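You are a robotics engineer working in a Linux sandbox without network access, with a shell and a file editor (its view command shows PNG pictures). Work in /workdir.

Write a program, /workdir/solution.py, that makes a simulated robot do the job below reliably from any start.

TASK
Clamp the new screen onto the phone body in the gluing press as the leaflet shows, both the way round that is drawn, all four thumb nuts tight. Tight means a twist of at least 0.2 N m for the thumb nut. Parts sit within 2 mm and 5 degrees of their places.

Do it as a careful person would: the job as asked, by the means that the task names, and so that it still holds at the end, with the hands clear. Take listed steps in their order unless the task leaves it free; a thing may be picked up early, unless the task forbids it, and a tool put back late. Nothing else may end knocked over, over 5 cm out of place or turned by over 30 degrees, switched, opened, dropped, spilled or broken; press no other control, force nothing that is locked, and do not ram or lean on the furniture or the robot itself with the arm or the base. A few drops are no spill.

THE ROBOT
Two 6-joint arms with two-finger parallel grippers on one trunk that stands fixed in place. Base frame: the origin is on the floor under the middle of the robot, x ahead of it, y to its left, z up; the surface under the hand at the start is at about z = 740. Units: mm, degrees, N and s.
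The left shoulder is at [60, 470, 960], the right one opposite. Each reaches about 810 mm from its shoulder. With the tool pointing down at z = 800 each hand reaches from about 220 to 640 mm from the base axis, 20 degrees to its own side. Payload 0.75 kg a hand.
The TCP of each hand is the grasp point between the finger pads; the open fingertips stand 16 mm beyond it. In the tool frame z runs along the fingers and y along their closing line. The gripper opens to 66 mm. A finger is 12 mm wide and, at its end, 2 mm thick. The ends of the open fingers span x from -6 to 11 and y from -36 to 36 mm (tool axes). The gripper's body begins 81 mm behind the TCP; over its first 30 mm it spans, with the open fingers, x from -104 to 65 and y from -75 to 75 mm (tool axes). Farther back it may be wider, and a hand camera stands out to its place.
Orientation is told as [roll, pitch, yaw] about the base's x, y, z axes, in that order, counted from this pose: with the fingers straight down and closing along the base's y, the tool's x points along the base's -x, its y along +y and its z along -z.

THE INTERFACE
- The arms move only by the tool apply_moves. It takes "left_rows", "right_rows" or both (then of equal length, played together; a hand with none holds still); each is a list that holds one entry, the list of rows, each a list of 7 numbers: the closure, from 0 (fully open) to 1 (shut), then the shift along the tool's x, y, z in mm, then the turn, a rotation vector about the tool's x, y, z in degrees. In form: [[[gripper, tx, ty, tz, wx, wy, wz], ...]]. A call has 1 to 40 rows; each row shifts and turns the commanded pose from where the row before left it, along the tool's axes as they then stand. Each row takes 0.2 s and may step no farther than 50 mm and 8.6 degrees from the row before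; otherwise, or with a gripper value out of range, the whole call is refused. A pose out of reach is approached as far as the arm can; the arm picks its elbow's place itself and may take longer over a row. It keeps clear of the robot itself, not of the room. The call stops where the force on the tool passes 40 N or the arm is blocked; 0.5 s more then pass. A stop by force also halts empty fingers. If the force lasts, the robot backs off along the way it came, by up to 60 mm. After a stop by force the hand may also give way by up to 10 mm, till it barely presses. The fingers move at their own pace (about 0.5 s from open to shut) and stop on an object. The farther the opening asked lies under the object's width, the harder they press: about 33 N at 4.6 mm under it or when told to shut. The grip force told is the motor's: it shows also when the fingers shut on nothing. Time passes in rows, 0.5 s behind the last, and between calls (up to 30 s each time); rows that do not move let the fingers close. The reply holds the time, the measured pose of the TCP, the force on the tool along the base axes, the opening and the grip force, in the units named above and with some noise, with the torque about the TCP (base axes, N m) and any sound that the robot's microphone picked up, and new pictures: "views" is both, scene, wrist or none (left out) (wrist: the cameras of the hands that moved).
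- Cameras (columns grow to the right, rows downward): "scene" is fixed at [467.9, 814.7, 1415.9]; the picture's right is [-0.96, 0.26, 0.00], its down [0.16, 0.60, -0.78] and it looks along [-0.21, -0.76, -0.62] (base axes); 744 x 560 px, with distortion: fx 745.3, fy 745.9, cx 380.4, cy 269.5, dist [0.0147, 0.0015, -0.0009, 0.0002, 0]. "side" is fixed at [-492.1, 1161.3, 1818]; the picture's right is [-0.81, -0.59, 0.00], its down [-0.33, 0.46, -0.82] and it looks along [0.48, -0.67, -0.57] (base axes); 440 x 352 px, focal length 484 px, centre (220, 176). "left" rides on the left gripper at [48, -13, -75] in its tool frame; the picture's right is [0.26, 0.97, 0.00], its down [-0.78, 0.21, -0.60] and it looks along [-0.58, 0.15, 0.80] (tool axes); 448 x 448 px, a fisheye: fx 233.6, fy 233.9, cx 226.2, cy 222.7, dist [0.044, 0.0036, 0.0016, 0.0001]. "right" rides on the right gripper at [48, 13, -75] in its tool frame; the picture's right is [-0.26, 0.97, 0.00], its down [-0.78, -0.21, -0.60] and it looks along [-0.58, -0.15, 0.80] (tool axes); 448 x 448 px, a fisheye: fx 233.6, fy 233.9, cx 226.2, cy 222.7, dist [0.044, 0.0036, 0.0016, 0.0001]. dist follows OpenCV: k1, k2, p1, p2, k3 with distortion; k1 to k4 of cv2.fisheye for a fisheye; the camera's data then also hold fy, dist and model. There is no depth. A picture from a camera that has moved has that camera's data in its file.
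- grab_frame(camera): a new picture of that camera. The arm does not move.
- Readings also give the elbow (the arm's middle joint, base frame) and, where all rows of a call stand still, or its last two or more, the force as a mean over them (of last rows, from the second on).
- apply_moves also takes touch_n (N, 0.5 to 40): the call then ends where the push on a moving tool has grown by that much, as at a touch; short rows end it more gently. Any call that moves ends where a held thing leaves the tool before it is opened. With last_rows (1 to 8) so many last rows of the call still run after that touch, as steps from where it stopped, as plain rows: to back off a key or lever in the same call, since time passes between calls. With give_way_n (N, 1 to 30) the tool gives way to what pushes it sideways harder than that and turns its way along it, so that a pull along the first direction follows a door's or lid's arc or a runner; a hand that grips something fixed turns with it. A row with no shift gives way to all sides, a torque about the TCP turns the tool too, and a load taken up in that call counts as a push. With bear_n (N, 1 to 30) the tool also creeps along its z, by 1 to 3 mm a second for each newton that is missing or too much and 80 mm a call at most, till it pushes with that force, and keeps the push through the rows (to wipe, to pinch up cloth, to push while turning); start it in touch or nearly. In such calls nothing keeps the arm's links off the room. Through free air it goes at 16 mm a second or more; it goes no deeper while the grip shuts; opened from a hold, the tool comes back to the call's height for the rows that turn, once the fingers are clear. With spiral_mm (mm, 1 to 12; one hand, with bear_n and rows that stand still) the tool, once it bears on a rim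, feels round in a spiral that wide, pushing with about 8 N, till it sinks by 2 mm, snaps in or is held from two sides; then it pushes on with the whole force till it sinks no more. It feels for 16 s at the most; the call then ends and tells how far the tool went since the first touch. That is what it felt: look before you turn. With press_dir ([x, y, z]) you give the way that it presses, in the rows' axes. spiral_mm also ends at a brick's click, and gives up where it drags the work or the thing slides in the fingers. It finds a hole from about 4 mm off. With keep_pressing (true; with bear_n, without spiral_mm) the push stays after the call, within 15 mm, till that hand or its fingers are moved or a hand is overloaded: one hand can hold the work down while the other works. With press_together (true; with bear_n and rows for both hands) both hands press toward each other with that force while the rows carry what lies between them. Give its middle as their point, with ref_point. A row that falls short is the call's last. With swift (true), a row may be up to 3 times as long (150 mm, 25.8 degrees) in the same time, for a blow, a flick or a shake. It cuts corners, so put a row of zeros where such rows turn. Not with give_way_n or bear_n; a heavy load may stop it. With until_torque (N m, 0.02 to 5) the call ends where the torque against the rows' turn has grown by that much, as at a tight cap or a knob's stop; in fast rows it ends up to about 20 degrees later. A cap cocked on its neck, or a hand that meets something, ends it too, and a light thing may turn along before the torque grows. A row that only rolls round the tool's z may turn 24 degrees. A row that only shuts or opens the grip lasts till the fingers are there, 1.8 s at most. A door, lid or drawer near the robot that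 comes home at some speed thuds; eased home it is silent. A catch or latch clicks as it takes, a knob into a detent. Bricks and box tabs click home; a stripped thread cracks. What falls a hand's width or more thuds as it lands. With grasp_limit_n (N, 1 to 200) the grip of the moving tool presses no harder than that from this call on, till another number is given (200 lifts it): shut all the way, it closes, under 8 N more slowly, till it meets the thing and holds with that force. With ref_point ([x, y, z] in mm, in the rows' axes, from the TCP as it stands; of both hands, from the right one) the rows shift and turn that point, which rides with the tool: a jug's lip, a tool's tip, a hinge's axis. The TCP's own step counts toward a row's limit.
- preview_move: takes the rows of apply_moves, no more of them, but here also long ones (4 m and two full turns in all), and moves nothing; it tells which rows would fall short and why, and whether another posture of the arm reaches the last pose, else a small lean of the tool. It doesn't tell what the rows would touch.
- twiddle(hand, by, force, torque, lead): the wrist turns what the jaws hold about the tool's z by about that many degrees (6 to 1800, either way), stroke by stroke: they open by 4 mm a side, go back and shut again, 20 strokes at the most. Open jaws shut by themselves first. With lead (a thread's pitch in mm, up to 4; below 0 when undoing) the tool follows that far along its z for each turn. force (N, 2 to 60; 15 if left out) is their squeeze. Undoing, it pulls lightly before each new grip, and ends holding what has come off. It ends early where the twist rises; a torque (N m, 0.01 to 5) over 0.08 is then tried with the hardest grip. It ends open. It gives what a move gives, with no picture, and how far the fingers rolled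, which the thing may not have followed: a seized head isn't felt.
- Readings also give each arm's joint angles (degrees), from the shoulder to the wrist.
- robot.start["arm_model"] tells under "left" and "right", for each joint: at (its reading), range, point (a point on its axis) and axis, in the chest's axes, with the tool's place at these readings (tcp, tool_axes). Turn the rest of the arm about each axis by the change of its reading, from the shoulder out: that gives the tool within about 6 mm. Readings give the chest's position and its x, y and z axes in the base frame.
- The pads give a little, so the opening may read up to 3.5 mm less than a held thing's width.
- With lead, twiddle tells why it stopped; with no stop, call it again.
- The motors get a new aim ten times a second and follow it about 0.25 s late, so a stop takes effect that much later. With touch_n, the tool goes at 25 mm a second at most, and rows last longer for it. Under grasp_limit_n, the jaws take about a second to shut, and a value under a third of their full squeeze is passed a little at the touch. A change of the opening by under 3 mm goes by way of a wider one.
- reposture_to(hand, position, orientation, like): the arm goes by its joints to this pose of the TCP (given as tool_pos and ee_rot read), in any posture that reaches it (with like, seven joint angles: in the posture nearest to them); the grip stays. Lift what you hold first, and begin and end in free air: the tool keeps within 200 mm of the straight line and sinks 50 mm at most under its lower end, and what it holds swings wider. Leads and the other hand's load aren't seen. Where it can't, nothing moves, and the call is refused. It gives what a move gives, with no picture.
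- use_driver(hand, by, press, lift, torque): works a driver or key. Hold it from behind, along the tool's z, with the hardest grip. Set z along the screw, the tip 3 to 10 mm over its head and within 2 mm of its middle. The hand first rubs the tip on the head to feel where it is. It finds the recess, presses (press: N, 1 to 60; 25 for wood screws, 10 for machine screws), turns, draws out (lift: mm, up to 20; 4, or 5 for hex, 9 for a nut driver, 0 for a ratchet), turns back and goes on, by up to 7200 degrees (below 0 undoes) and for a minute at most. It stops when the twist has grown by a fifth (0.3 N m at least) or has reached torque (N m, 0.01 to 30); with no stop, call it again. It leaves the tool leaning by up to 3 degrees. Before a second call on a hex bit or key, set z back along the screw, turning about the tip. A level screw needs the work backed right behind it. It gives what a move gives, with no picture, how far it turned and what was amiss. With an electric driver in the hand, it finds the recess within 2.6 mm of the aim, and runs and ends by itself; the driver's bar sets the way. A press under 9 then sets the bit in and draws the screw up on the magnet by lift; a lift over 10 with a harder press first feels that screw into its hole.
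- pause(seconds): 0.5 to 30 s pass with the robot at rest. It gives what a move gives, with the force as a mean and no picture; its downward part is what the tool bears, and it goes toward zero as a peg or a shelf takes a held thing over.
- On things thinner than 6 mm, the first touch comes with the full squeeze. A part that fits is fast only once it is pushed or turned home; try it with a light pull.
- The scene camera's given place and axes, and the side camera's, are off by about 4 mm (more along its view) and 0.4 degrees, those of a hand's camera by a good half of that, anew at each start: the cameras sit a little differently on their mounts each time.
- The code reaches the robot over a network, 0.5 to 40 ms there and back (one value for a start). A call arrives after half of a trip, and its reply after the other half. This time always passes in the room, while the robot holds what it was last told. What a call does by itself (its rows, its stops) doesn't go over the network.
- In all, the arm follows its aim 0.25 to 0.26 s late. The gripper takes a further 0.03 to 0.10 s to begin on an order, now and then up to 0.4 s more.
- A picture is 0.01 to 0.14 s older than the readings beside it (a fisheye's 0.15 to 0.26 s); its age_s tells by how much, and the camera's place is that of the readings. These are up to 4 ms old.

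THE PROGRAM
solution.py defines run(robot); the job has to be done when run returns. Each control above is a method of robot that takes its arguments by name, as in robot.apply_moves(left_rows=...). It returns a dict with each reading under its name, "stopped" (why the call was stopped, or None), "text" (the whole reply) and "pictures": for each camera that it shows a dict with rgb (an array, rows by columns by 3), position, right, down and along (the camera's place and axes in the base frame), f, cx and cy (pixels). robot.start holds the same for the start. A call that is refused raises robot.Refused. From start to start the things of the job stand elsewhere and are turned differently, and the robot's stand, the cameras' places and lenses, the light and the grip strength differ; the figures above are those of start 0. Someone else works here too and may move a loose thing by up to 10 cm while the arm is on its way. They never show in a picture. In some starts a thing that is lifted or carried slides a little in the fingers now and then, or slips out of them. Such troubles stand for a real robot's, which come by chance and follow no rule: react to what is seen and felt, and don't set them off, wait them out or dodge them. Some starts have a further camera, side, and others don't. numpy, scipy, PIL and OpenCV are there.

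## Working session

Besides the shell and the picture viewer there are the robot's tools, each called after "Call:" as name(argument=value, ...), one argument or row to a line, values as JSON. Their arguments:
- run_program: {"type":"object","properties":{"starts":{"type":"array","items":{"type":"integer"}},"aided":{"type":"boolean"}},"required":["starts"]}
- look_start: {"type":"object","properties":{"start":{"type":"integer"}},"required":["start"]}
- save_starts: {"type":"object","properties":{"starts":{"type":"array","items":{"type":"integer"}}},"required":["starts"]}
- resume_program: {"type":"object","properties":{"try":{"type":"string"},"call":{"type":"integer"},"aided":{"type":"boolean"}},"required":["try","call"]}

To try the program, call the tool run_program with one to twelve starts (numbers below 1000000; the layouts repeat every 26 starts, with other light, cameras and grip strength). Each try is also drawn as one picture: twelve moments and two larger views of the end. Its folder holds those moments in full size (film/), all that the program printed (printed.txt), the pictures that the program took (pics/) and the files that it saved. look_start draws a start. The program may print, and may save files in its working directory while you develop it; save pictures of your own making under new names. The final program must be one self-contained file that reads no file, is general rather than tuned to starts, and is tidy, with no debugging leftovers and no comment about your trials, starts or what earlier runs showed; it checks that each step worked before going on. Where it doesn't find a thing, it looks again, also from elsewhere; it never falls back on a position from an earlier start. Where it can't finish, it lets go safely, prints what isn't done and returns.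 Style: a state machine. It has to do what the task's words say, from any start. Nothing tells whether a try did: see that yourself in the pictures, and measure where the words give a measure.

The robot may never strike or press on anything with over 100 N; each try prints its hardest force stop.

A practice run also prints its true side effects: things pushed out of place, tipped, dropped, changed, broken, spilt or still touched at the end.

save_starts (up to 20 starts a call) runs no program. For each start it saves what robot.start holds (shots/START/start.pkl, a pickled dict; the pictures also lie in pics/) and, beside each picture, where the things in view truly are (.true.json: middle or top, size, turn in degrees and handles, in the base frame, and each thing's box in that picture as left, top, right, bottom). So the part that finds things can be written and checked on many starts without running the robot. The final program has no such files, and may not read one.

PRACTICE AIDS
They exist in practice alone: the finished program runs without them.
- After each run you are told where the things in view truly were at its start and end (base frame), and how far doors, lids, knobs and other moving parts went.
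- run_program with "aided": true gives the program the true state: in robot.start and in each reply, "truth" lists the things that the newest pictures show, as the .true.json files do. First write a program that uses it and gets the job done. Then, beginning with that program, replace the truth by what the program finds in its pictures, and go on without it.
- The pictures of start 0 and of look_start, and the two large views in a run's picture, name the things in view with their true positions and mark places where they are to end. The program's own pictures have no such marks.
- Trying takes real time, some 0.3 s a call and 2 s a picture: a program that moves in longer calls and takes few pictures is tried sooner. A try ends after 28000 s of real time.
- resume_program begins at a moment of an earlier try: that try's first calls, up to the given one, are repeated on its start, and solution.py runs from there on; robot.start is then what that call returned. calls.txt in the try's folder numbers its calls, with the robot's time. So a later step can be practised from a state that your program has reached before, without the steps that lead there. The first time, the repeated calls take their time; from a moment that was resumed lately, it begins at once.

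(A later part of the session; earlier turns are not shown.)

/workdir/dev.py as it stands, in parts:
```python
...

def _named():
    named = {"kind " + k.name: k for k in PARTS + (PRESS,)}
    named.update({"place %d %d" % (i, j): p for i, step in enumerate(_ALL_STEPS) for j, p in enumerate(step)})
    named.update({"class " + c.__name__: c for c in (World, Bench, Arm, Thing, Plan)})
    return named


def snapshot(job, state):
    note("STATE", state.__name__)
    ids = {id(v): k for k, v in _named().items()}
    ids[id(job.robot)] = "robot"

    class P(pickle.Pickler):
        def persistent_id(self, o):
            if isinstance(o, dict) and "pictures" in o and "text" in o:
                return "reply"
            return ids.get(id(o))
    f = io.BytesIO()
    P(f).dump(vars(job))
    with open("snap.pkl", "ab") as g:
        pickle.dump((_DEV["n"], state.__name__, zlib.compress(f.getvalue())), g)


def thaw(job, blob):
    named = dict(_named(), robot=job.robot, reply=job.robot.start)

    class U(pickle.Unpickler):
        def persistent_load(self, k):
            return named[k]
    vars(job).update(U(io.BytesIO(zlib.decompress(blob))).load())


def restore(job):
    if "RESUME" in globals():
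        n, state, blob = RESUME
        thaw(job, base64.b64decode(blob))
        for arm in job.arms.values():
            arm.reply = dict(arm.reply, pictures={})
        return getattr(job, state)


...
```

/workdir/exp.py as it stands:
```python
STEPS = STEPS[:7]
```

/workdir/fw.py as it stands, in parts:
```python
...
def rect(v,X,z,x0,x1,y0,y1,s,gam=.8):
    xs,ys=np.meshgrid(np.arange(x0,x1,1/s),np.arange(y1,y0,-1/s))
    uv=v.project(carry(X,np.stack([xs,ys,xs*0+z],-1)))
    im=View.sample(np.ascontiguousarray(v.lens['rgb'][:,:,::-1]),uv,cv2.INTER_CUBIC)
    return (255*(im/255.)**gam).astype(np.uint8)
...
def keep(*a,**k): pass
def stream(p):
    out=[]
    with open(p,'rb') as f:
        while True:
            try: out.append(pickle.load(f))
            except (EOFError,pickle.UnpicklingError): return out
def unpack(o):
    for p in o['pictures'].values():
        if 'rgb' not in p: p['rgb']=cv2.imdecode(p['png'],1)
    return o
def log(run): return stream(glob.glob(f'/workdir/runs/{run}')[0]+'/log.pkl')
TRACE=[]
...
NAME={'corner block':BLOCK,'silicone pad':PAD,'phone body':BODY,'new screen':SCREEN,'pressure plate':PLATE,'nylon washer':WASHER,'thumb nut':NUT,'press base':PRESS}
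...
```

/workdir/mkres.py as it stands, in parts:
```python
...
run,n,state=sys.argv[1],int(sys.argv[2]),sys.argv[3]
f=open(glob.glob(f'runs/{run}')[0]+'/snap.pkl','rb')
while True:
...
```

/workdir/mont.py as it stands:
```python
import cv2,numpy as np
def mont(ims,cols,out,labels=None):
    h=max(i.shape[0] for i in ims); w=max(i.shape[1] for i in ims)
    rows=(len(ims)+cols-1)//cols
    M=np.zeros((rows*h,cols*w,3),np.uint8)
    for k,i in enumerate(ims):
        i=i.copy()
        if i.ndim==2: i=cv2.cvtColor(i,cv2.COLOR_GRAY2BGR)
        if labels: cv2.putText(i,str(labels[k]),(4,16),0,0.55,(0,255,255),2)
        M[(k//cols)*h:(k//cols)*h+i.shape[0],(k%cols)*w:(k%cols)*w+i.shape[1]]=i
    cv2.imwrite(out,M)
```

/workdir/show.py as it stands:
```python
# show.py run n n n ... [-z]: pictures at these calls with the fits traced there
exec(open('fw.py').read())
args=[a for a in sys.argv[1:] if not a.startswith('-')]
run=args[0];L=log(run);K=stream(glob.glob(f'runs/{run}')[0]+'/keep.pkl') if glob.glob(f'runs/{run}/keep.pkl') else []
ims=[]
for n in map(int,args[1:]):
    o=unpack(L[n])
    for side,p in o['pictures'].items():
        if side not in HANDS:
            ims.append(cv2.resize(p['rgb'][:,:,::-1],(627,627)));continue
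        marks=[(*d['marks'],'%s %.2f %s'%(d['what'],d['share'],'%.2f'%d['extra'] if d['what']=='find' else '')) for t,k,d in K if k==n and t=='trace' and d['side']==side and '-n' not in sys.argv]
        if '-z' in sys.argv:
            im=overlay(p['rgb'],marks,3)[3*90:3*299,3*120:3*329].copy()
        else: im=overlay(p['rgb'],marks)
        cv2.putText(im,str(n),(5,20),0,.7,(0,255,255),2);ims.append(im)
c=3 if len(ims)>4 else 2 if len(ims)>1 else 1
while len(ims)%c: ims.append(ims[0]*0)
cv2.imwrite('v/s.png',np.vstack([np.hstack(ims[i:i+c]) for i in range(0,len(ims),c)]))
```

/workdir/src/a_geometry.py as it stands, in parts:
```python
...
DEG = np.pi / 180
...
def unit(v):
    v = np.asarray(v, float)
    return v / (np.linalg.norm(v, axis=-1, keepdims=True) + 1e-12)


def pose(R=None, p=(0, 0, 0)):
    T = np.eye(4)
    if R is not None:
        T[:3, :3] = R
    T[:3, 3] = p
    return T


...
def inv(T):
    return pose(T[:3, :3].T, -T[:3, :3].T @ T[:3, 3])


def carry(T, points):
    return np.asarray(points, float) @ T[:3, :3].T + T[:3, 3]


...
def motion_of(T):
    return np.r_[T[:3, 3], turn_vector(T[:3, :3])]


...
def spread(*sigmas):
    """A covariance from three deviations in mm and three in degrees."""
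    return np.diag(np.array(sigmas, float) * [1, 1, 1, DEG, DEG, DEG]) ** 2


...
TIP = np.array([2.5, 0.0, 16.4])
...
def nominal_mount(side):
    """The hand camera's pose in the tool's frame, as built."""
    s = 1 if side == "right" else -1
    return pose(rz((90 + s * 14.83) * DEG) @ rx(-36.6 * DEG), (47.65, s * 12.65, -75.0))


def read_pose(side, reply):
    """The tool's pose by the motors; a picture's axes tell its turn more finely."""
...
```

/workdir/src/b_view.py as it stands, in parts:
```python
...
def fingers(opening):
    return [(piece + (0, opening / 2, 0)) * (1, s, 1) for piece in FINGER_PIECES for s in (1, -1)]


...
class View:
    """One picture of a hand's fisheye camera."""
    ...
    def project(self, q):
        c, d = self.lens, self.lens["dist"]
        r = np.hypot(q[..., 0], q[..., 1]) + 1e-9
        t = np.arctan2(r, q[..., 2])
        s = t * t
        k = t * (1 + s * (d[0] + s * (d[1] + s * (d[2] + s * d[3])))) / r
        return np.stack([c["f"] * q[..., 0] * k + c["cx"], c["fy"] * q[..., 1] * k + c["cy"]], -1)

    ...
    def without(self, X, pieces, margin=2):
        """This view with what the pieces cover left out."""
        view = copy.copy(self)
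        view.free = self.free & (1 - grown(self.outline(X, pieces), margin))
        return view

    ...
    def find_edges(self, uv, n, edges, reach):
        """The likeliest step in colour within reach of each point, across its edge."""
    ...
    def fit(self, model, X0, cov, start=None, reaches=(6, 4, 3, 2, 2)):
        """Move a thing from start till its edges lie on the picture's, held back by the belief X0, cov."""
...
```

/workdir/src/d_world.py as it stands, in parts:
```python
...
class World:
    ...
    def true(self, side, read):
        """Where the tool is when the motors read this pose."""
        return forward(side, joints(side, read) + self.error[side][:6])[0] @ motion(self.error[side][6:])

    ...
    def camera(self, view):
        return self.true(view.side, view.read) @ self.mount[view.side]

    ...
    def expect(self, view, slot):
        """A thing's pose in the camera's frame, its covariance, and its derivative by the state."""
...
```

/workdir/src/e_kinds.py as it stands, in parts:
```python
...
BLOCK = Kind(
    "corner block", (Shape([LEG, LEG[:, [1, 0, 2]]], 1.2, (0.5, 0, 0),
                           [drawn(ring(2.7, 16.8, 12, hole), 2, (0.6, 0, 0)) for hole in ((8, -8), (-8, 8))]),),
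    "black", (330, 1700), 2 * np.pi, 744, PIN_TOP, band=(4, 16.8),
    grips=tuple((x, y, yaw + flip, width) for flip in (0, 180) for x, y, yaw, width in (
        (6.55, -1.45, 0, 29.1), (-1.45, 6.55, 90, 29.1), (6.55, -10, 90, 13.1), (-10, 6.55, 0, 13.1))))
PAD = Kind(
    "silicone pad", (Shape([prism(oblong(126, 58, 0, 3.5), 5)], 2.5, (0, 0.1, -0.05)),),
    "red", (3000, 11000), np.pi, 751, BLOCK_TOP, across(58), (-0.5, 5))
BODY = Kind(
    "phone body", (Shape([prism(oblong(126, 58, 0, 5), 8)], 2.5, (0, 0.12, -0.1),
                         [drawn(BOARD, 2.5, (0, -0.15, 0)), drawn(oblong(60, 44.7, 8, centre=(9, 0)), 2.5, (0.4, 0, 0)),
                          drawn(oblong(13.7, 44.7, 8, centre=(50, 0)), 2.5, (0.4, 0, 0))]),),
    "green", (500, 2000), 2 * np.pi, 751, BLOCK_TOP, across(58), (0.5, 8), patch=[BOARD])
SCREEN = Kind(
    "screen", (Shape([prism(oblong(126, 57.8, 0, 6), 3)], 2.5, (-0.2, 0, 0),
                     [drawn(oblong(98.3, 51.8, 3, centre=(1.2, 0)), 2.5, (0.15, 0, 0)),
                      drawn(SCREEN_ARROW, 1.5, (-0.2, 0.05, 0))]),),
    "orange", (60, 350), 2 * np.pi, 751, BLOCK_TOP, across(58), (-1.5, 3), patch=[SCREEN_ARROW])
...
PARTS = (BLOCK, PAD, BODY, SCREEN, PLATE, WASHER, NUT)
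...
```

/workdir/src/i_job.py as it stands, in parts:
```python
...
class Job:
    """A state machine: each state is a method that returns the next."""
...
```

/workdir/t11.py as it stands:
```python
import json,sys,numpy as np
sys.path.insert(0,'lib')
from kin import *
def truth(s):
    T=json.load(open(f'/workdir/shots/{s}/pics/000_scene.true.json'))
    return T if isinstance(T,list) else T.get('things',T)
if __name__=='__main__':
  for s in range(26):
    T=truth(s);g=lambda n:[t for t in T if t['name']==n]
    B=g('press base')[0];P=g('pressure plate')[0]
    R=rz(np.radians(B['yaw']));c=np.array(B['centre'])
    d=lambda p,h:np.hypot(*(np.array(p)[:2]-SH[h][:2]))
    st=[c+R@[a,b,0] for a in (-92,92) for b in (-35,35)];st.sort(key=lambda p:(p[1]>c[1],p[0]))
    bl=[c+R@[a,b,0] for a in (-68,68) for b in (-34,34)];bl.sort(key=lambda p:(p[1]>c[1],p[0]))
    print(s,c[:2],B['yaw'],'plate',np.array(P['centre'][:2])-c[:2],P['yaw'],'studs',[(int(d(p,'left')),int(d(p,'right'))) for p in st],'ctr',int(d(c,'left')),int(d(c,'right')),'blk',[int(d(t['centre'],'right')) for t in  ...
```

```bash
cd /workdir; awk '/plan silicone/{f=1} f' runs/009_start24/notes.txt | cut -c1-130 | head -150
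```

```text
130 227s plan silicone pad [454.72 376.1  750.46] left cost 0.1 lean 0 width 58 place [0. 0.]
130 227s STATE approach
131 232s    found off by [0.64 7.   3.43] lean 0
131 232s plan silicone pad [455.36 383.11 753.89] left cost 0.1 lean 0 width 58 place [0. 0.]
131 232s STATE grasp
132 234s    follow silicone pad 0.85 126 [-0.24 -0.04 -0.11  0.14 -0.11 -0.01]
133 235s    aim 0 [ 4.21 -1.01  0.    0.01 -1.29 -0.3 ] height 6.7
134 236s    aim 1 [ 0.93 -0.46  0.    0.14 -0.39 -0.34] height 6.2
134 236s    lower: left 6.2 pushed 0.0 [-2.36 -0.26]
135 237s    lower: left 3.4 pushed 1.8 [-1.78 -0.92]
136 238s    lower: left 1.1 pushed 1.4 [-0.14 -1.03]
137 239s    lower: left 0.1 pushed 1.6 [ 0.48 -1.01]
138 240s    gripped 56.90 [ 0.39 -1.05 -0.14  0.07 -0.03 -0.32]
139 242s    hold silicone pad 0.96 127 [ 0.74  0.15  0.97  1.53 -0.07 -0.25]
139 242s STATE insert
140 246s    hold silicone pad 0.93 122 [ 0.03  0.05  0.11  0.12 -0.01  0.02]
140 246s    follow press 0.64 66 [-0.34  0.01 -0.86 -0.    0.16 -0.17]
141 248s    hold silicone pad 0.80 105 [ 0.13  0.    0.11 -1.28  0.29 -0.25]
141 248s    follow press 0.95 122 [ 0.16  0.22  0.49  0.02 -0.29  0.02]
141 248s    aim 0 [ 2.97 -2.16  0.   -1.04 -1.94  0.22] height 3.4
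142 249s    aim 1 [ 0.66 -0.93  0.   -0.8  -1.33  0.07] height 3.2
143 250s    aim 2 [-0.47  0.72  0.   -0.93 -0.52  0.06] height 3.0
144 251s    aim 3 [ 0.41  0.45  0.   -0.83 -0.71  0.14] height 1.9
145 252s    aim 4 [ 0.66 -0.4   0.   -0.71 -1.   -0.06] height 1.7
146 252s    aim 5 [-0.66  0.9   0.   -0.34 -0.49 -0.1 ] height 0.6
147 253s    aim 6 [-0.25 -0.91  0.   -0.84 -0.71  0.03] height 0.7
147 253s    lower: left 4.7 pushed 0.0 [-0.48 -0.76]
148 254s    lower: left 3.5 pushed 2.8 [ 0.44 -0.87]
149 255s    lower: left 2.3 pushed 3.5 [ 0.72 -0.71]
150 256s    lower: left 1.7 pushed 4.4 [ 1.21 -0.32]
151 257s    lower: left 0.1 pushed 3.8 [ 1.22 -0.6 ]
152 258s    lower: left 6.5 pushed 0.0 [-0.87  0.49]
153 259s    lower: left 6.2 pushed 4.4 [-1.17  0.68]
153 259s    seated [-1.17  0.68 -3.24  0.14  0.13 -0.17]
155 261s STATE check
155 261s    follow press 0.97 146 [ 0.06 -0.03  0.56  0.05 -0.01  0.03]
155 261s    check silicone pad 0.78 115 [ 0.12  0.06  0.92 -1.76  0.11  0.62]
155 261s STATE choose
155 261s plan phone body [456.73 279.39 756.39] left cost 0.7 lean 0 width 58 place [0. 0.]
155 261s STATE approach
156 266s    found off by [ 5.8  14.04 -1.83] lean 1
156 266s plan phone body [462.53 293.43 754.57] left cost 0.7 lean 0 width 58 place [0. 0.]
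156 266s STATE grasp
157 268s    follow phone body 0.89 299 [ 0.05  0.28 -0.46  0.07 -0.11  0.05]
158 270s    aim 0 [ 2.77 -1.42  0.   -0.37 -0.79  0.13] height 8.2
159 270s    aim 1 [ 1.07 -0.77  0.   -0.11 -0.19  0.  ] height 7.7
160 271s    aim 2 [-0.46 -0.11 -0.   -0.02  0.19 -0.02] height 7.1
160 271s    lower: left 7.1 pushed 0.0 [-3.78  0.74]
161 272s    lower: left 3.4 pushed 0.1 [-2.59  0.01]
162 273s    lower: left 1.6 pushed 1.3 [-1.79 -0.29]
163 274s    lower: left -1.4 pushed -0.5 [ 0.87 -1.27]
164 276s    gripped 57.40 [-0.76  1.34  1.36  0.15  0.06 -0.1 ]
165 277s    hold phone body 0.89 280 [-0.91  0.04  1.68  0.13 -0.35 -0.02]
165 277s STATE insert
166 282s    hold phone body 0.84 265 [-0.16 -0.07  0.32  0.07  0.28  0.1 ]
166 282s    follow press 0.86 77 [-0.33 -0.01 -0.78 -0.03  0.09 -0.1 ]
167 283s    hold phone body 0.69 216 [ 0.    0.03  0.05  0.18  0.1  -0.01]
167 283s    follow press 0.98 119 [ 0.26  0.52  0.76  0.   -0.38 -0.02]
167 283s    aim 0 [ 1.39 -1.76  0.   -0.89  0.17  0.11] height 4.8
168 284s    aim 1 [ 0.97 -0.13  0.   -0.15 -0.03  0.16] height 4.1
169 285s    aim 2 [ 0.16 -0.31  0.   -0.13  0.01  0.14] height 2.5
169 285s    lower: left 6.5 pushed 0.0 [-0.69  0.23]
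170 286s    lower: left 1.5 pushed -1.4 [ 0.09 -0.39]
171 287s    lower: left -0.0 pushed 0.3 [ 0.35 -0.61]
172 288s    lower: left 6.2 pushed 0.0 [-0.1  -0.58]
173 289s    lower: left 5.7 pushed 3.2 [-0.31 -0.49]
174 290s    lower: left 5.3 pushed 5.8 [-0.33 -0.3 ]
174 290s    seated [-0.33 -0.3  -2.35  0.05 -0.05  0.05]
176 292s STATE check
176 292s    follow press 0.98 158 [ 0.2  -0.2   0.42 -0.03  0.03  0.03]
176 292s    check phone body 0.72 241 [-0.28  0.55  1.43  0.81  0.77  0.07]
176 292s STATE choose
176 292s plan screen [304.08 270.58 754.84] left cost 0.6 lean 0 width 58 place [0. 0.]
176 292s STATE approach
177 296s    found off by [ 5.12  8.99 -1.2 ] lean 0
177 296s plan screen [309.2  279.56 753.64] left cost 0.6 lean 0 width 58 place [0. 0.]
177 296s STATE grasp
178 298s    follow screen 0.85 253 [-0.33 -0.1  -0.27 -0.05 -0.04 -0.  ]
179 299s    aim 0 [ 4.02 -2.96 -0.   -0.75 -1.16 -0.27] height 7.1
180 300s    aim 1 [-0.03 -0.79  0.    0.03 -0.08 -0.09] height 6.5
180 300s    lower: left 6.5 pushed 0.0 [-3.78  1.44]
181 301s    lower: left 2.6 pushed 0.5 [-1.7  -0.27]
182 302s    lower: left 0.8 pushed 0.2 [-0.83 -0.91]
183 303s    lower: left 0.3 pushed 0.9 [-0.38 -1.3 ]
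184 304s    gripped 56.60 [ 0.49  1.27 -0.28 -0.22 -0.19 -0.08]
185 306s    hold screen 0.67 186 [ 0.37 -0.16  1.01 -2.71 -0.32  0.01]
185 306s STATE insert
186 310s    hold screen 0.73 205 [-0.11  0.02 -0.05  0.14 -0.03  0.02]
186 310s    follow press 0.93 106 [-0.13 -0.03 -0.38  0.   -0.04 -0.02]
187 312s    hold screen 0.76 211 [-0.    0.01  0.04 -0.03 -0.03  0.01]
187 312s    follow press 0.91 103 [ 0.14  0.58  0.32  0.06 -0.13 -0.07]
187 312s    aim 0 [ 2.9  -1.75  0.   -0.73 -0.7  -0.28] height 5.3
188 313s    aim 1 [ 0.35  1.62  0.    0.09 -0.14  0.26] height 5.2
189 314s    aim 2 [-0.76 -0.69  0.   -0.16 -0.29 -0.03] height 4.6
190 314s    aim 3 [-1.58 -1.19  0.   -0.24 -0.17 -0.13] height 4.3
191 315s    aim 4 [ 0.19  0.89  0.   -0.07 -0.28 -0.33] height 4.3
192 316s    aim 5 [ 0.17 -0.1   0.   -0.22 -0.47  0.29] height 4.4
192 316s    lower: left 8.2 pushed 0.0 [-1.3   0.85]
193 317s    lower: left 5.1 pushed 0.4 [-1.49 -0.27]
194 318s    lower: left 4.8 pushed 2.5 [-1.85 -0.57]
195 319s    lower: left 4.9 pushed 5.1 [-2.05 -0.48]
195 319s    stuck on the gate [-2.05 -0.48 -1.07 -0.28 -0.19  0.36]
196 319s    hold screen 0.81 224 [-0.02 -0.14  0.26 -0.    0.38  0.12]
196 319s    follow press 0.97 93 [ 0.23  0.13  0.23  0.04 -0.05 -0.04]
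196 319s    seen [-1.88 -0.72 -1.1  -0.66 -0.1   0.25]
198 321s    hold screen 0.75 209 [ 0.02  0.12 -0.26  0.05 -0.22 -0.14]
198 321s    follow press 0.92 96 [ 0.04 -0.14 -0.21 -0.02 -0.01  0.01]
198 321s    aim 0 [ 1.88 -1.44  0.   -0.12 -0.45  0.2 ] height 9.0
199 322s    aim 1 [-0.1   0.26  0.    0.29 -0.03  0.14] height 6.9
199 322s    lower: left 10.7 pushed 0.0 [-2.38  1.73]
200 323s    lower: left 6.1 pushed -0.7 [-1.64  0.49]
201 324s    lower: left 5.2 pushed 2.6 [-1.66  0.58]
202 325s    lower: left 5.0 pushed 5.4 [-1.57  0.48]
202 325s    stuck on the gate [-1.57  0.48 -1.16  0.38  0.46 -0.03]
203 325s    hold screen 0.78 217 [-0.01 -0.04  0.11 -0.03  0.09  0.06]
203 325s    follow press 0.98 85 [ 0.07 -0.11  0.02 -0.01 -0.03  0.01]
203 325s    seen [-1.65  0.4  -1.24  0.26  0.5  -0.07]
205 327s    hold screen 0.75 208 [ 0.01  0.05 -0.12  0.04 -0.1  -0.06]
205 327s    follow press 0.99 92 [-0.24 -0.28 -0.63 -0.05  0.09  0.04]
205 327s    aim 0 [ 1.72 -0.5   0.   -0.17 -0.38  0.31] height 7.7
206 328s    aim 1 [ 0.15 -0.24  0.   -0.05  0.03  0.12] height 6.9
206 328s    lower: left 10.7 pushed 0.0 [-2.15  1.24]
207 329s    lower: left 8.8 pushed 2.0 [-2.11  1.45]
208 330s    lower: left 5.6 pushed 3.1 [-0.24 -0.76]
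209 331s    lower: left 5.4 pushed 5.7 [-0.43 -0.96]
209 331s    stuck on the gate [-0.43 -0.96 -1.56  0.16  0.22  0.04]
210 331s    hold screen 0.76 212 [-0.    0.    0.02 -0.01 -0.    0.01]
210 331s    follow press 0.91 86 [ 0.11  0.46  0.43  0.13 -0.05 -0.02]
210 331s    seen [-0.11 -1.05 -1.2   0.14  0.14  0.11]
212 333s    hold screen 0.81 224 [-0.02 -0.08  0.15 -0.05  0.18  0.08]
212 333s    follow press 0.94 112 [ 0.04  0.15 -0.15  0.03 -0.01 -0.05]
212 333s    aim 0 [ 0.15 -0.72  0.   -0.45 -0.38 -0.24] height 10.4
213 334s    aim 1 [ 0.56 -0.41  0.   -0.52 -0.49 -0.06] height 9.3
213 334s    lower: left 13.1 pushed 0.0 [-2.52  1.56]
214 335s    lower: left 10.4 pushed 3.0 [-2.06  1.46]
215 336s    lower: left 5.7 pushed 1.3 [-0.09 -0.29]
216 336s    lower: left 5.5 pushed 3.8 [-0.17 -0.17]
217 337s    lower: left 5.2 pushed 6.6 [-0.07 -0.37]
217 337s    stuck on the gate [-0.07 -0.37 -1.43 -0.01 -0.26  0.23]
218 337s    hold screen 0.76 213 [ 0.02  0.09 -0.15  0.05 -0.18 -0.08]
218 337s    follow press 1.00 88 [ 0.17 -0.26  0.28 -0.   -0.05  0.03]
218 337s    seen [-0.44 -0.5  -1.02  0.16 -0.14  0.42]
220 340s    hold screen 0.74 207 [ 0.   -0.   -0.02 -0.01  0.   -0.01]
220 340s    follow press 0.94 102 [-0.05 -0.06 -0.36 -0.02  0.04 -0.03]
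220 340s    aim 0 [ 1.74 -1.43  0.   -0.29 -0.44  0.11] height 10.3
221 341s    aim 1 [ 0.43  0.52  0.    0.1  -0.12 -0.01] height 8.6
221 341s    lower: left 12.4 pushed 0.0 [-2.4   2.33]
222 342s    lower: left 10.5 pushed 2.4 [-2.42  2.62]
223 342s    lower: left 7.8 pushed 2.0 [-2.77  1.47]
224 343s    lower: left 5.5 pushed 3.3 [-1.23  0.06]
```

```bash
cd /workdir; grep -v "lower:\|aim \|follow press\|STATE" runs/009_start8/notes.txt | cut -c1-150 | tail -28
```

```text
58 142s    hold corner block 0.90 104 [ 0.03 -0.02  0.12 -0.23 -0.02 -0.23]
59 143s    hold corner block 0.79 90 [ 0.02 -0.01 -0.1  -0.33 -0.19 -0.07]
65 149s    stuck on the gate [ 0.15 -0.44  1.13 -0.15  0.15 -0.11]
66 149s    hold corner block 0.65 75 [ 0.08 -0.01 -0.09 -0.17 -0.23 -0.08]
66 149s    seen [ 0.44 -0.34  1.94 -0.18 -0.24 -0.15]
68 151s    hold corner block 0.79 90 [-0.06  0.01  0.04  0.15  0.17  0.08]
79 162s    stuck on the gate [-2.   -1.36  0.39 -0.42  0.09  0.32]
80 162s    hold corner block 0.67 76 [-0.01 -0.02  0.06 -0.06 -0.09  0.01]
80 162s    seen [-2.08 -1.59  0.35 -0.51 -0.13  0.13]
82 164s    hold corner block 0.78 89 [-0.01  0.01  0.02  0.03  0.05  0.01]
91 172s    seated [ 1.16  0.53 -2.23  0.3  -0.36  0.17]
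93 175s    check corner block 0.75 128 [ 0.9   0.11  0.27 -0.72 -0.87 -0.73]
93 175s plan corner block [499.26 -33.6  742.  ] left cost 5.7 lean 27 width 29 place [-63.4 -29.4]
95 184s plan corner block [302.1   48.46 746.2 ] left cost 1000.0 lean 0 width 29 place [63.4 29.4]
102 221s loose [('block', [304.0, 51.0, 744.0], np.float64(1.7)), ('block', [498.0, -34.0, 742.0], np.float64(1.7)), ('e pad', [294.0, 376.0, 753.0], 
102 221s plan corner block [497.82 -33.78 742.  ] left cost 7.2 lean 27 width 29 place [-63.4 -29.4]
104 232s    found off by [-1.83 -0.84  3.23] lean 0
104 232s plan corner block [495.99 -34.62 745.23] left cost 7.2 lean 27 width 29 place [-63.4 -29.4]
105 235s    follow corner block 0.95 159 [-0.17 -0.16 -0.1  -0.07  0.1  -0.01]
110 240s    gripped 28.10 [0.03 0.75 1.63 0.18 0.22 0.31]
111 241s    hold corner block 0.92 95 [0.66 0.55 1.9  0.45 0.42 0.24]
112 246s    hold corner block 0.94 98 [-0.31 -0.03  0.15  0.22  0.5   0.27]
113 247s    hold corner block 0.95 99 [-0.24 -0.03  0.15  0.05  0.19  0.12]
123 256s    seated [ 0.23  0.23 -1.27 -0.07  0.13 -0.26]
125 259s    check corner block 0.94 143 [ 0.05 -0.08 -0.1   0.17 -0.25  0.17]
125 259s plan corner block [304.05  50.8  744.2 ] left cost 1000.0 lean 0 width 29 place [63.4 29.4]
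132 301s loose [('block', [304.0, 50.0, 745.0], np.float64(1.7)), ('e pad', [291.0, 372.0, 762.0], np.float64(1.7)), ('e pad', [454.0, 375.0, 749.0], 
132 301s plan corner block [303.94  49.84 745.23] left cost 1000.0 lean 0 width 29 place [63.4 29.4]
```

```bash
cd /workdir; python show.py 009_start24 178 185 211 218
```

```text
(no output)
```

View /workdir/v/s.png

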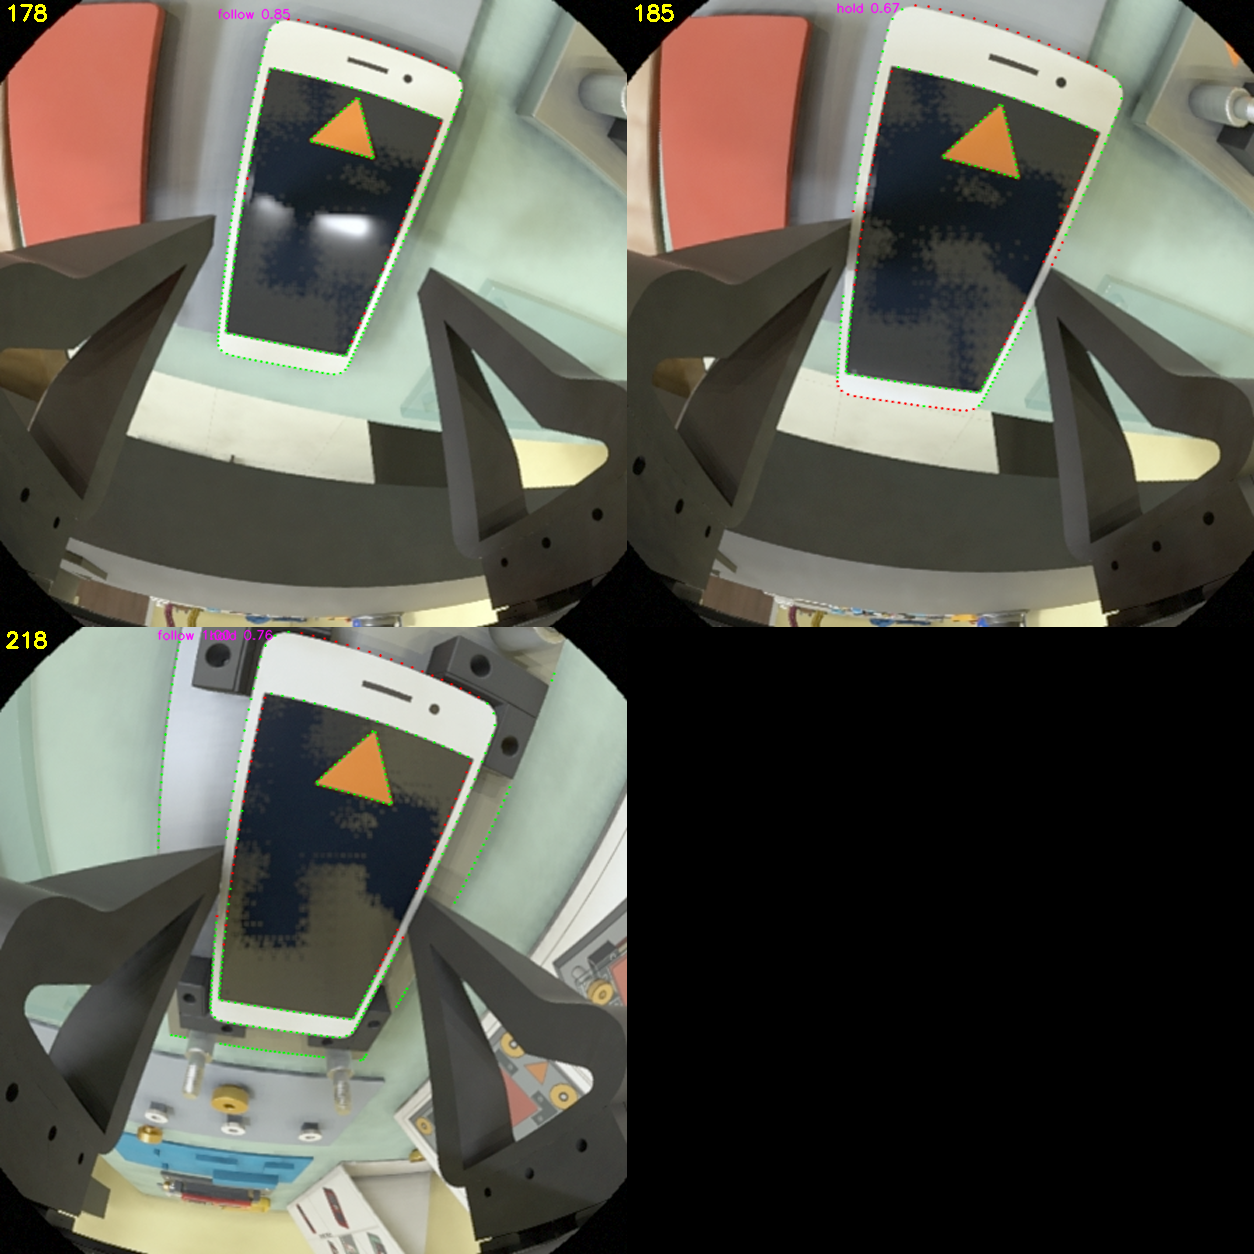

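```bash
cd /workdir; cat >> fw.py <<'E'
import io,zlib,base64
_ALL_STEPS=STEPS
_src=open('/workdir/dev.py').read()
exec(_src[_src.index('def _named'):_src.index('def snapshot')]+_src[_src.index('def thaw'):_src.index('def restore')])
class _R: pass
def snaps(run): return stream(glob.glob(f'/workdir/runs/{run}')[0]+'/snap.pkl')
def job_at(run,n,state=None,L=None):
    L=L or log(run);S=[s for s in snaps(run) if s[0]<=n and state in (None,s[1])][-1]
    r=_R();r.start=unpack(L[0]);J=Job(r);thaw(J,S[2]);return J
E
cat > t35.py <<'E'
exec(open('fw.py').read())
from t11 import truth
for t in truth(24):
    if t['name'] in NAME: print(t['name'],t.get('size'),t['centre'],t['yaw'])
for run in ('009_start24','009_start21','009_start3'):
    L=log(run);SS=snaps(run)
    for i,(n,s,b) in enumerate(SS):
        if s in('check','recover'):
            J=job_at(run,n,s,L);side=J.arm.side;k=J.plan.thing.kind
            if k is BLOCK: continue
            n0=SS[i-1][0]
            zs=[carry(inv(J.bench.press)@J.world.true(side,read_pose(side,L[m])),[(-2,29,16.3),(7,29,16.8),(-2,-29,16.3),(7,-29,16.8)])[:,2] for m in range(n0,n-1)]
            zs=min(zs,key=lambda z:z.mean())
            J0=job_at(run,n0,'insert',L)
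            print(run,k.name,'tips',zs,'tip under thing',carry(inv(J0.hold),TIP)[2].round(2),'mount',motion_of(inv(nominal_mount(side))@J.world.mount[side])[:3])
E
python t35.py
```

```text
press base [220.0, 110.0, 55.0] [431.0, 118.0, 767.0] -90.0
corner block [29.0, 29.0, 17.0] [269.0, -52.0, 753.0] 66.0
nylon washer [20.0, 20.0, 4.0] [285.0, -119.0, 755.0] -90.0
corner block [29.0, 29.0, 17.0] [272.0, -167.0, 753.0] 89.0
nylon washer [20.0, 20.0, 4.0] [351.0, -119.0, 755.0] -90.0
corner block [29.0, 29.0, 17.0] [346.0, -72.0, 753.0] 85.0
nylon washer [20.0, 20.0, 4.0] [417.0, -120.0, 755.0] -90.0
corner block [29.0, 29.0, 17.0] [459.0, -80.0, 753.0] -168.0
nylon washer [20.0, 20.0, 4.0] [483.0, -120.0, 755.0] -90.0
silicone pad [126.0, 58.0, 5.0] [305.0, 369.0, 755.0] 4.0
silicone pad [126.0, 58.0, 5.0] [458.0, 379.0, 755.0] 4.0
phone body [126.0, 58.0, 8.0] [465.0, 290.0, 757.0] -176.0
new screen [126.0, 58.0, 3.0] [311.0, 279.0, 754.0] -176.0
pressure plate [212.0, 94.0, 32.0] [270.0, 92.0, 756.0] -88.0
thumb nut [27.0, 27.0, 14.0] [333.0, -188.0, 750.0] 153.0
thumb nut [27.0, 27.0, 14.0] [659.0, -161.0, 747.0] 78.0
009_start24 silicone pad tips [15.53 14.97 15.77 15.21] tip under thing -1.46 mount [-0.96 -0.92  5.13]
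009_start24 phone body tips [19.68 19.17 20.11 19.6 ] tip under thing -1.19 mount [-0.96 -0.92  5.13]Traceback (most recent call last):
  File "/workdir/t35.py", line 12, in <module>
    zs=[carry(inv(J.bench.press)@J.world.true(side,read_pose(side,L[m])),[(-2,29,16.3),(7,29,16.8),(-2,-29,16.3),(7,-29,16.8)])[:,2] for m in range(n0,n-1)]
                                                   ~~~~~~~~~^^^^^^^^^^^
  File "/workdir/src/a_geometry.py", line 193, in read_pose
    R = Rotation.from_euler("xyz", reply[side + "_ee_rot"], degrees=True).as_matrix() @ DOWN
                                   ~~~~~^^^^^^^^^^^^^^^^^^
KeyError: 'left_ee_rot'
```

```bash
cd /workdir; sed -i 's/for m in range(n0,n-1)\]/for m in range(n0,n-1) if "clock" in L[m] and side+"_ee_rot" in L[m]]/; /^for t in truth/,+1d' t35.py; python t35.py; for r in 009_start21 009_start3; do grep "check\|seated" runs/$r/notes.txt | grep -v STATE| cut -c1-120; done
```

```text
009_start24 silicone pad tips [15.53 14.97 15.77 15.21] tip under thing -1.46 mount [-0.96 -0.92  5.13]
009_start24 phone body tips [19.68 19.17 20.11 19.6 ] tip under thing -1.19 mount [-0.96 -0.92  5.13]
009_start24 screen tips [30.57 30.17 28.2  27.8 ] tip under thing -2.5 mount [-0.96 -0.92  5.13]
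009_start21 silicone pad tips [17.87 17.35 15.47 14.95] tip under thing -2.16 mount [ 0.18 -0.34 -0.09]
009_start21 phone body tips [23.29 22.45 24.81 23.96] tip under thing 0.28 mount [ 0.18 -0.34 -0.09]
009_start21 screen tips [27.95 27.49 27.14 26.68] tip under thing -1.96 mount [ 0.18 -0.34 -0.09]
009_start3 silicone pad tips [16.74 15.21 17.96 16.43] tip under thing -1.3 mount [ 1.55 -0.49  2.46]
009_start3 phone body tips [19.59 17.98 20.02 18.41] tip under thing -1.24 mount [ 1.55 -0.49  2.46]
009_start3 screen tips [28.53 26.85 30.44 28.76] tip under thing -3.54 mount [ 1.55 -0.49  2.46]
32 79s    seated [ 0.85 -1.04 -1.47 -0.14 -0.32  0.28]
34 82s    check corner block 0.96 167 [ 0.9  -0.58 -0.13  1.43  0.16 -0.33]
81 144s    seated [ 1.11 -0.33  0.08  0.03 -0.09  0.14]
83 146s    check corner block 0.88 159 [ 0.35  0.47 -0.62  0.21 -1.1   0.48]
100 177s    seated [ 1.1   0.63 -0.51 -0.2  -0.05  0.01]
102 179s    check corner block 0.66 124 [ 0.62 -0.68 -0.06  0.05 -0.1   0.04]
161 264s    seated [ 0.73 -1.06 -1.9  -0.22 -0.46 -0.28]
163 266s    check corner block 0.55 109 [ 0.36  0.24  0.25 -0.97 -1.38 -0.51]
182 294s    seated [ 0.88 -0.17 -4.94 -0.02 -0.14  0.19]
184 297s    check silicone pad 0.77 114 [-0.53 -1.27  0.79 -0.81  0.29  0.08]
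236 356s    seated [ 0.32  0.23 -1.66  0.06  0.07 -0.17]
238 358s    check phone body 0.77 258 [ 0.44 -0.15  1.8   0.62  0.82  0.16]
34 79s    seated [ 0.51  0.03  0.28  0.39 -0.06 -0.15]
36 82s    check corner block 0.94 175 [ 0.44 -0.01 -0.75  1.03 -0.03 -0.4 ]
68 122s    seated [ 0.3   0.59 -1.69  0.16 -0.26 -0.04]
70 125s    check corner block 0.70 128 [ 0.4  -0.41 -0.31  0.23 -0.04 -1.09]
95 159s    seated [ 0.91 -0.73 -0.71 -0.83  0.35  0.5 ]
97 161s    check corner block 0.96 136 [ 0.63  0.46 -0.43  0.1   0.09  0.3 ]
126 255s    seated [ 0.21 -0.54 -0.8  -0.02 -0.15  0.12]
128 257s    check corner block 0.96 135 [-0.01  0.23  0.14 -0.11 -0.07 -0.15]
146 282s    seated [-0.9   0.68 -4.4   0.11  0.2  -0.1 ]
148 284s    check silicone pad 0.79 117 [ 1.03  0.32  0.78 -0.94  0.07 -0.22]
172 318s    seated [-1.11  0.74 -1.52  0.08 -0.07 -0.19]
174 320s    check phone body 0.75 252 [0.61 0.8  1.64 0.4  0.67 0.13]
```

```bash
cd /workdir; cat > t36.py <<'E'
exec(open('fw.py').read())
import collections
K={k.name:k for k in PARTS}
def views(kind,runs,tags=('follow','hold','check')):
    out=[]
    for run in runs:
        L=log(run);seen=set()
        for t,n,d in stream(f'runs/{run}/keep.pkl'):
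            if t=='trace' and d['kind']==kind.name and d['what'] in tags and (d['what'],n//8) not in seen:
                seen.add((d['what'],n//8))
                o=unpack(L[n])
                if d['side']+'_ee_rot' not in o: o=dict(L[n-1],pictures=o['pictures'])
                J=job_at(run,n,None,L);v=View(d['side'],o).without(inv(J.world.mount[d['side']]),fingers(o[d['side']+'_opening']))
                out.append((run,n,d['what'],v,d['X'],J))
    return out
def resid(kind,V):
    acc=collections.defaultdict(list)
    for run,n,w,v,X,J in V:
        f=v.fit(kind,X,spread(5,5,5,5,5,5),reaches=(3,3,3,2,2));uv,ok,miss,e,nn,tg,found=f.debug
        t2,fd=v.find_edges(uv,nn,e,3);m=((t2-uv)*nn).sum(1)
        o=unit(e.outward*(1,1,0));sl=((v.project(carry(f.X,e.point+.01*o))-uv)*nn).sum(1)*100
        for p,oo,mm,s,ff in zip(e.point,o,m,sl,fd):
            ax=np.abs(oo).argmax()
            if ff and abs(s)>.7: acc[('xy'[ax],'+' if oo[ax]>0 else '-',round(p[ax],1) if abs(oo[ax])>.99 else 999,round(p[2],1))].append(mm/s)
        T=J.world.camera(v)@f.X
        print(run[-7:],n,w,'%.2f'%f.share,'z %.1f'%T[2,3],'tilt',T[2,:2]/DEG)
    for k in sorted(acc):
        if len(acc[k])>15: print(k,len(acc[k]),'%.2f +- %.2f'%(np.median(acc[k]),np.std(acc[k])))
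if __name__=='__main__':
    resid(K[sys.argv[1]],views(K[sys.argv[1]],sys.argv[2:]))
E
python t36.py screen 009_start24 009_start21 009_start3 | grep -v "hold" | sed 's/np.float64//g'; python t36.py "phone body" 009_start24 009_start21 009_start3 | grep -v hold| sed 's/np.float64//g'; python t36.py "silicone pad" 009_start24 009_start21 009_start3 | grep -v hold| sed 's/np.float64//g'
```

```text
start24 178 follow 0.83 z 753.3 tilt [-0.18 -0.06]
start21 240 follow 0.81 z 752.7 tilt [-0.29 -0.1 ]
_start3 176 follow 0.78 z 751.9 tilt [-0.08 -0.44]
('x', '+', (-29.5), (3.0)) 189 0.01 +- 0.10
('x', '+', (50.4), (3.0)) 299 0.02 +- 0.08
('x', '+', (63.0), (3.0)) 218 0.05 +- 0.13
('x', '+', 999, (3.0)) 52 -0.12 +- 0.20
('x', '-', (-63.0), (3.0)) 295 -0.82 +- 0.76
('x', '-', (-47.9), (3.0)) 462 0.01 +- 0.06
('x', '-', 999, (3.0)) 53 -0.25 +- 0.31
('y', '+', (25.9), (3.0)) 435 -0.58 +- 1.00
('y', '+', (28.9), (3.0)) 547 0.06 +- 0.09
('y', '+', 999, (3.0)) 318 0.00 +- 0.15
('y', '-', (-28.9), (3.0)) 216 -0.09 +- 0.18
('y', '-', (-25.9), (3.0)) 202 0.28 +- 0.73
('y', '-', 999, (3.0)) 313 -0.05 +- 0.17
start24 157 follow 0.90 z 754.0 tilt [-0.39  0.21]
start24 176 check 0.72 z 760.4 tilt [-0.79  0.9 ]
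start21 186 follow 0.90 z 753.8 tilt [-0.62  0.01]
start21 238 check 0.77 z 760.8 tilt [-0.81  0.67]
_start3 150 follow 0.86 z 754.1 tilt [-0.51 -0.05]
_start3 174 check 0.76 z 760.6 tilt [-0.76  0.51]
('x', '+', (-25.2), (8.0)) 212 0.10 +- 0.11
('x', '+', (39.0), (8.0)) 116 -0.04 +- 0.14
('x', '+', (56.8), (8.0)) 165 0.02 +- 0.11
('x', '+', (63.0), (8.0)) 86 0.05 +- 1.02
('x', '+', 999, (8.0)) 24 -0.04 +- 0.39
('x', '-', (-63.0), (8.0)) 176 0.00 +- 0.39
('x', '-', (-56.8), (8.0)) 203 -0.00 +- 0.18
('x', '-', (-21.0), (8.0)) 204 0.06 +- 0.05
('x', '-', (43.2), (8.0)) 197 0.07 +- 0.10
('x', '-', 999, (8.0)) 27 -0.01 +- 0.29
('y', '+', (22.4), (8.0)) 293 0.06 +- 0.56
('y', '+', (23.2), (8.0)) 133 0.00 +- 0.20
('y', '+', (29.0), (8.0)) 391 -0.05 +- 0.31
('y', '+', 999, (8.0)) 20 -0.04 +- 0.21
('y', '-', (-29.0), (8.0)) 412 -0.03 +- 0.29
('y', '-', (-23.2), (8.0)) 140 0.06 +- 0.18
('y', '-', (-22.4), (8.0)) 348 0.07 +- 0.35
('y', '-', 999, (8.0)) 27 -0.02 +- 0.39
start24 132 follow 0.85 z 753.7 tilt [0.3  0.36]
start24 155 check 0.80 z 755.0 tilt [-0.28 -2.24]
start21 165 follow 0.94 z 750.8 tilt [0.46 0.05]
start21 184 check 0.82 z 755.3 tilt [-0.48 -2.37]
_start3 130 follow 0.99 z 753.3 tilt [0.36 0.07]
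_start3 148 check 0.81 z 755.0 tilt [-0.29 -1.92]
('x', '+', (63.0), (5.0)) 151 0.02 +- 0.20
('x', '+', 999, (5.0)) 30 0.04 +- 0.27
('x', '-', (-63.0), (5.0)) 172 -0.01 +- 0.20
('x', '-', 999, (5.0)) 34 0.23 +- 0.24
('y', '+', (29.0), (5.0)) 349 -0.01 +- 0.18
('y', '+', 999, (5.0)) 16 0.13 +- 0.43
('y', '-', (-29.0), (5.0)) 381 -0.01 +- 0.15
```

```bash
cd /workdir; cat > t37.py <<'E'
exec(open('t36.py').read().split("if __name__")[0])
ims=[]
for kind,run,tag in ((SCREEN,'009_start24','follow'),(SCREEN,'009_start21','follow'),(PAD,'009_start21','check'),(BODY,'009_start21','check')):
    run,n,w,v,X,J=views(kind,[run],(tag,))[0]
    if tag=='check': X=J.world.expect(v,'press')[0]@pose(p=(0,0,14 if kind is PAD else 19))
    z=kind.corners[:,2].max();im=rect(v,X,z,-72,72,-38,38,6.4)
    e=kind(inv(X)[:3,3]);c=inv(X)[:3,3];p=c+(e.point-c)*((z-c[2])/(e.point[:,2]-c[2]))[:,None]
    for q in p: cv2.circle(im,(int((q[0]+72)*6.4),int((38-q[1])*6.4)),1,(0,255,0),-1)
    print(c);ims.append(im)
mont(ims,2,'v/s.png')
E
python t37.py
```

```text
[-42.21 -11.19 103.96]
[-46.17 -12.63 109.11]
[-45.84 -17.89 122.41]
[-47.02 -11.24 126.71]
```

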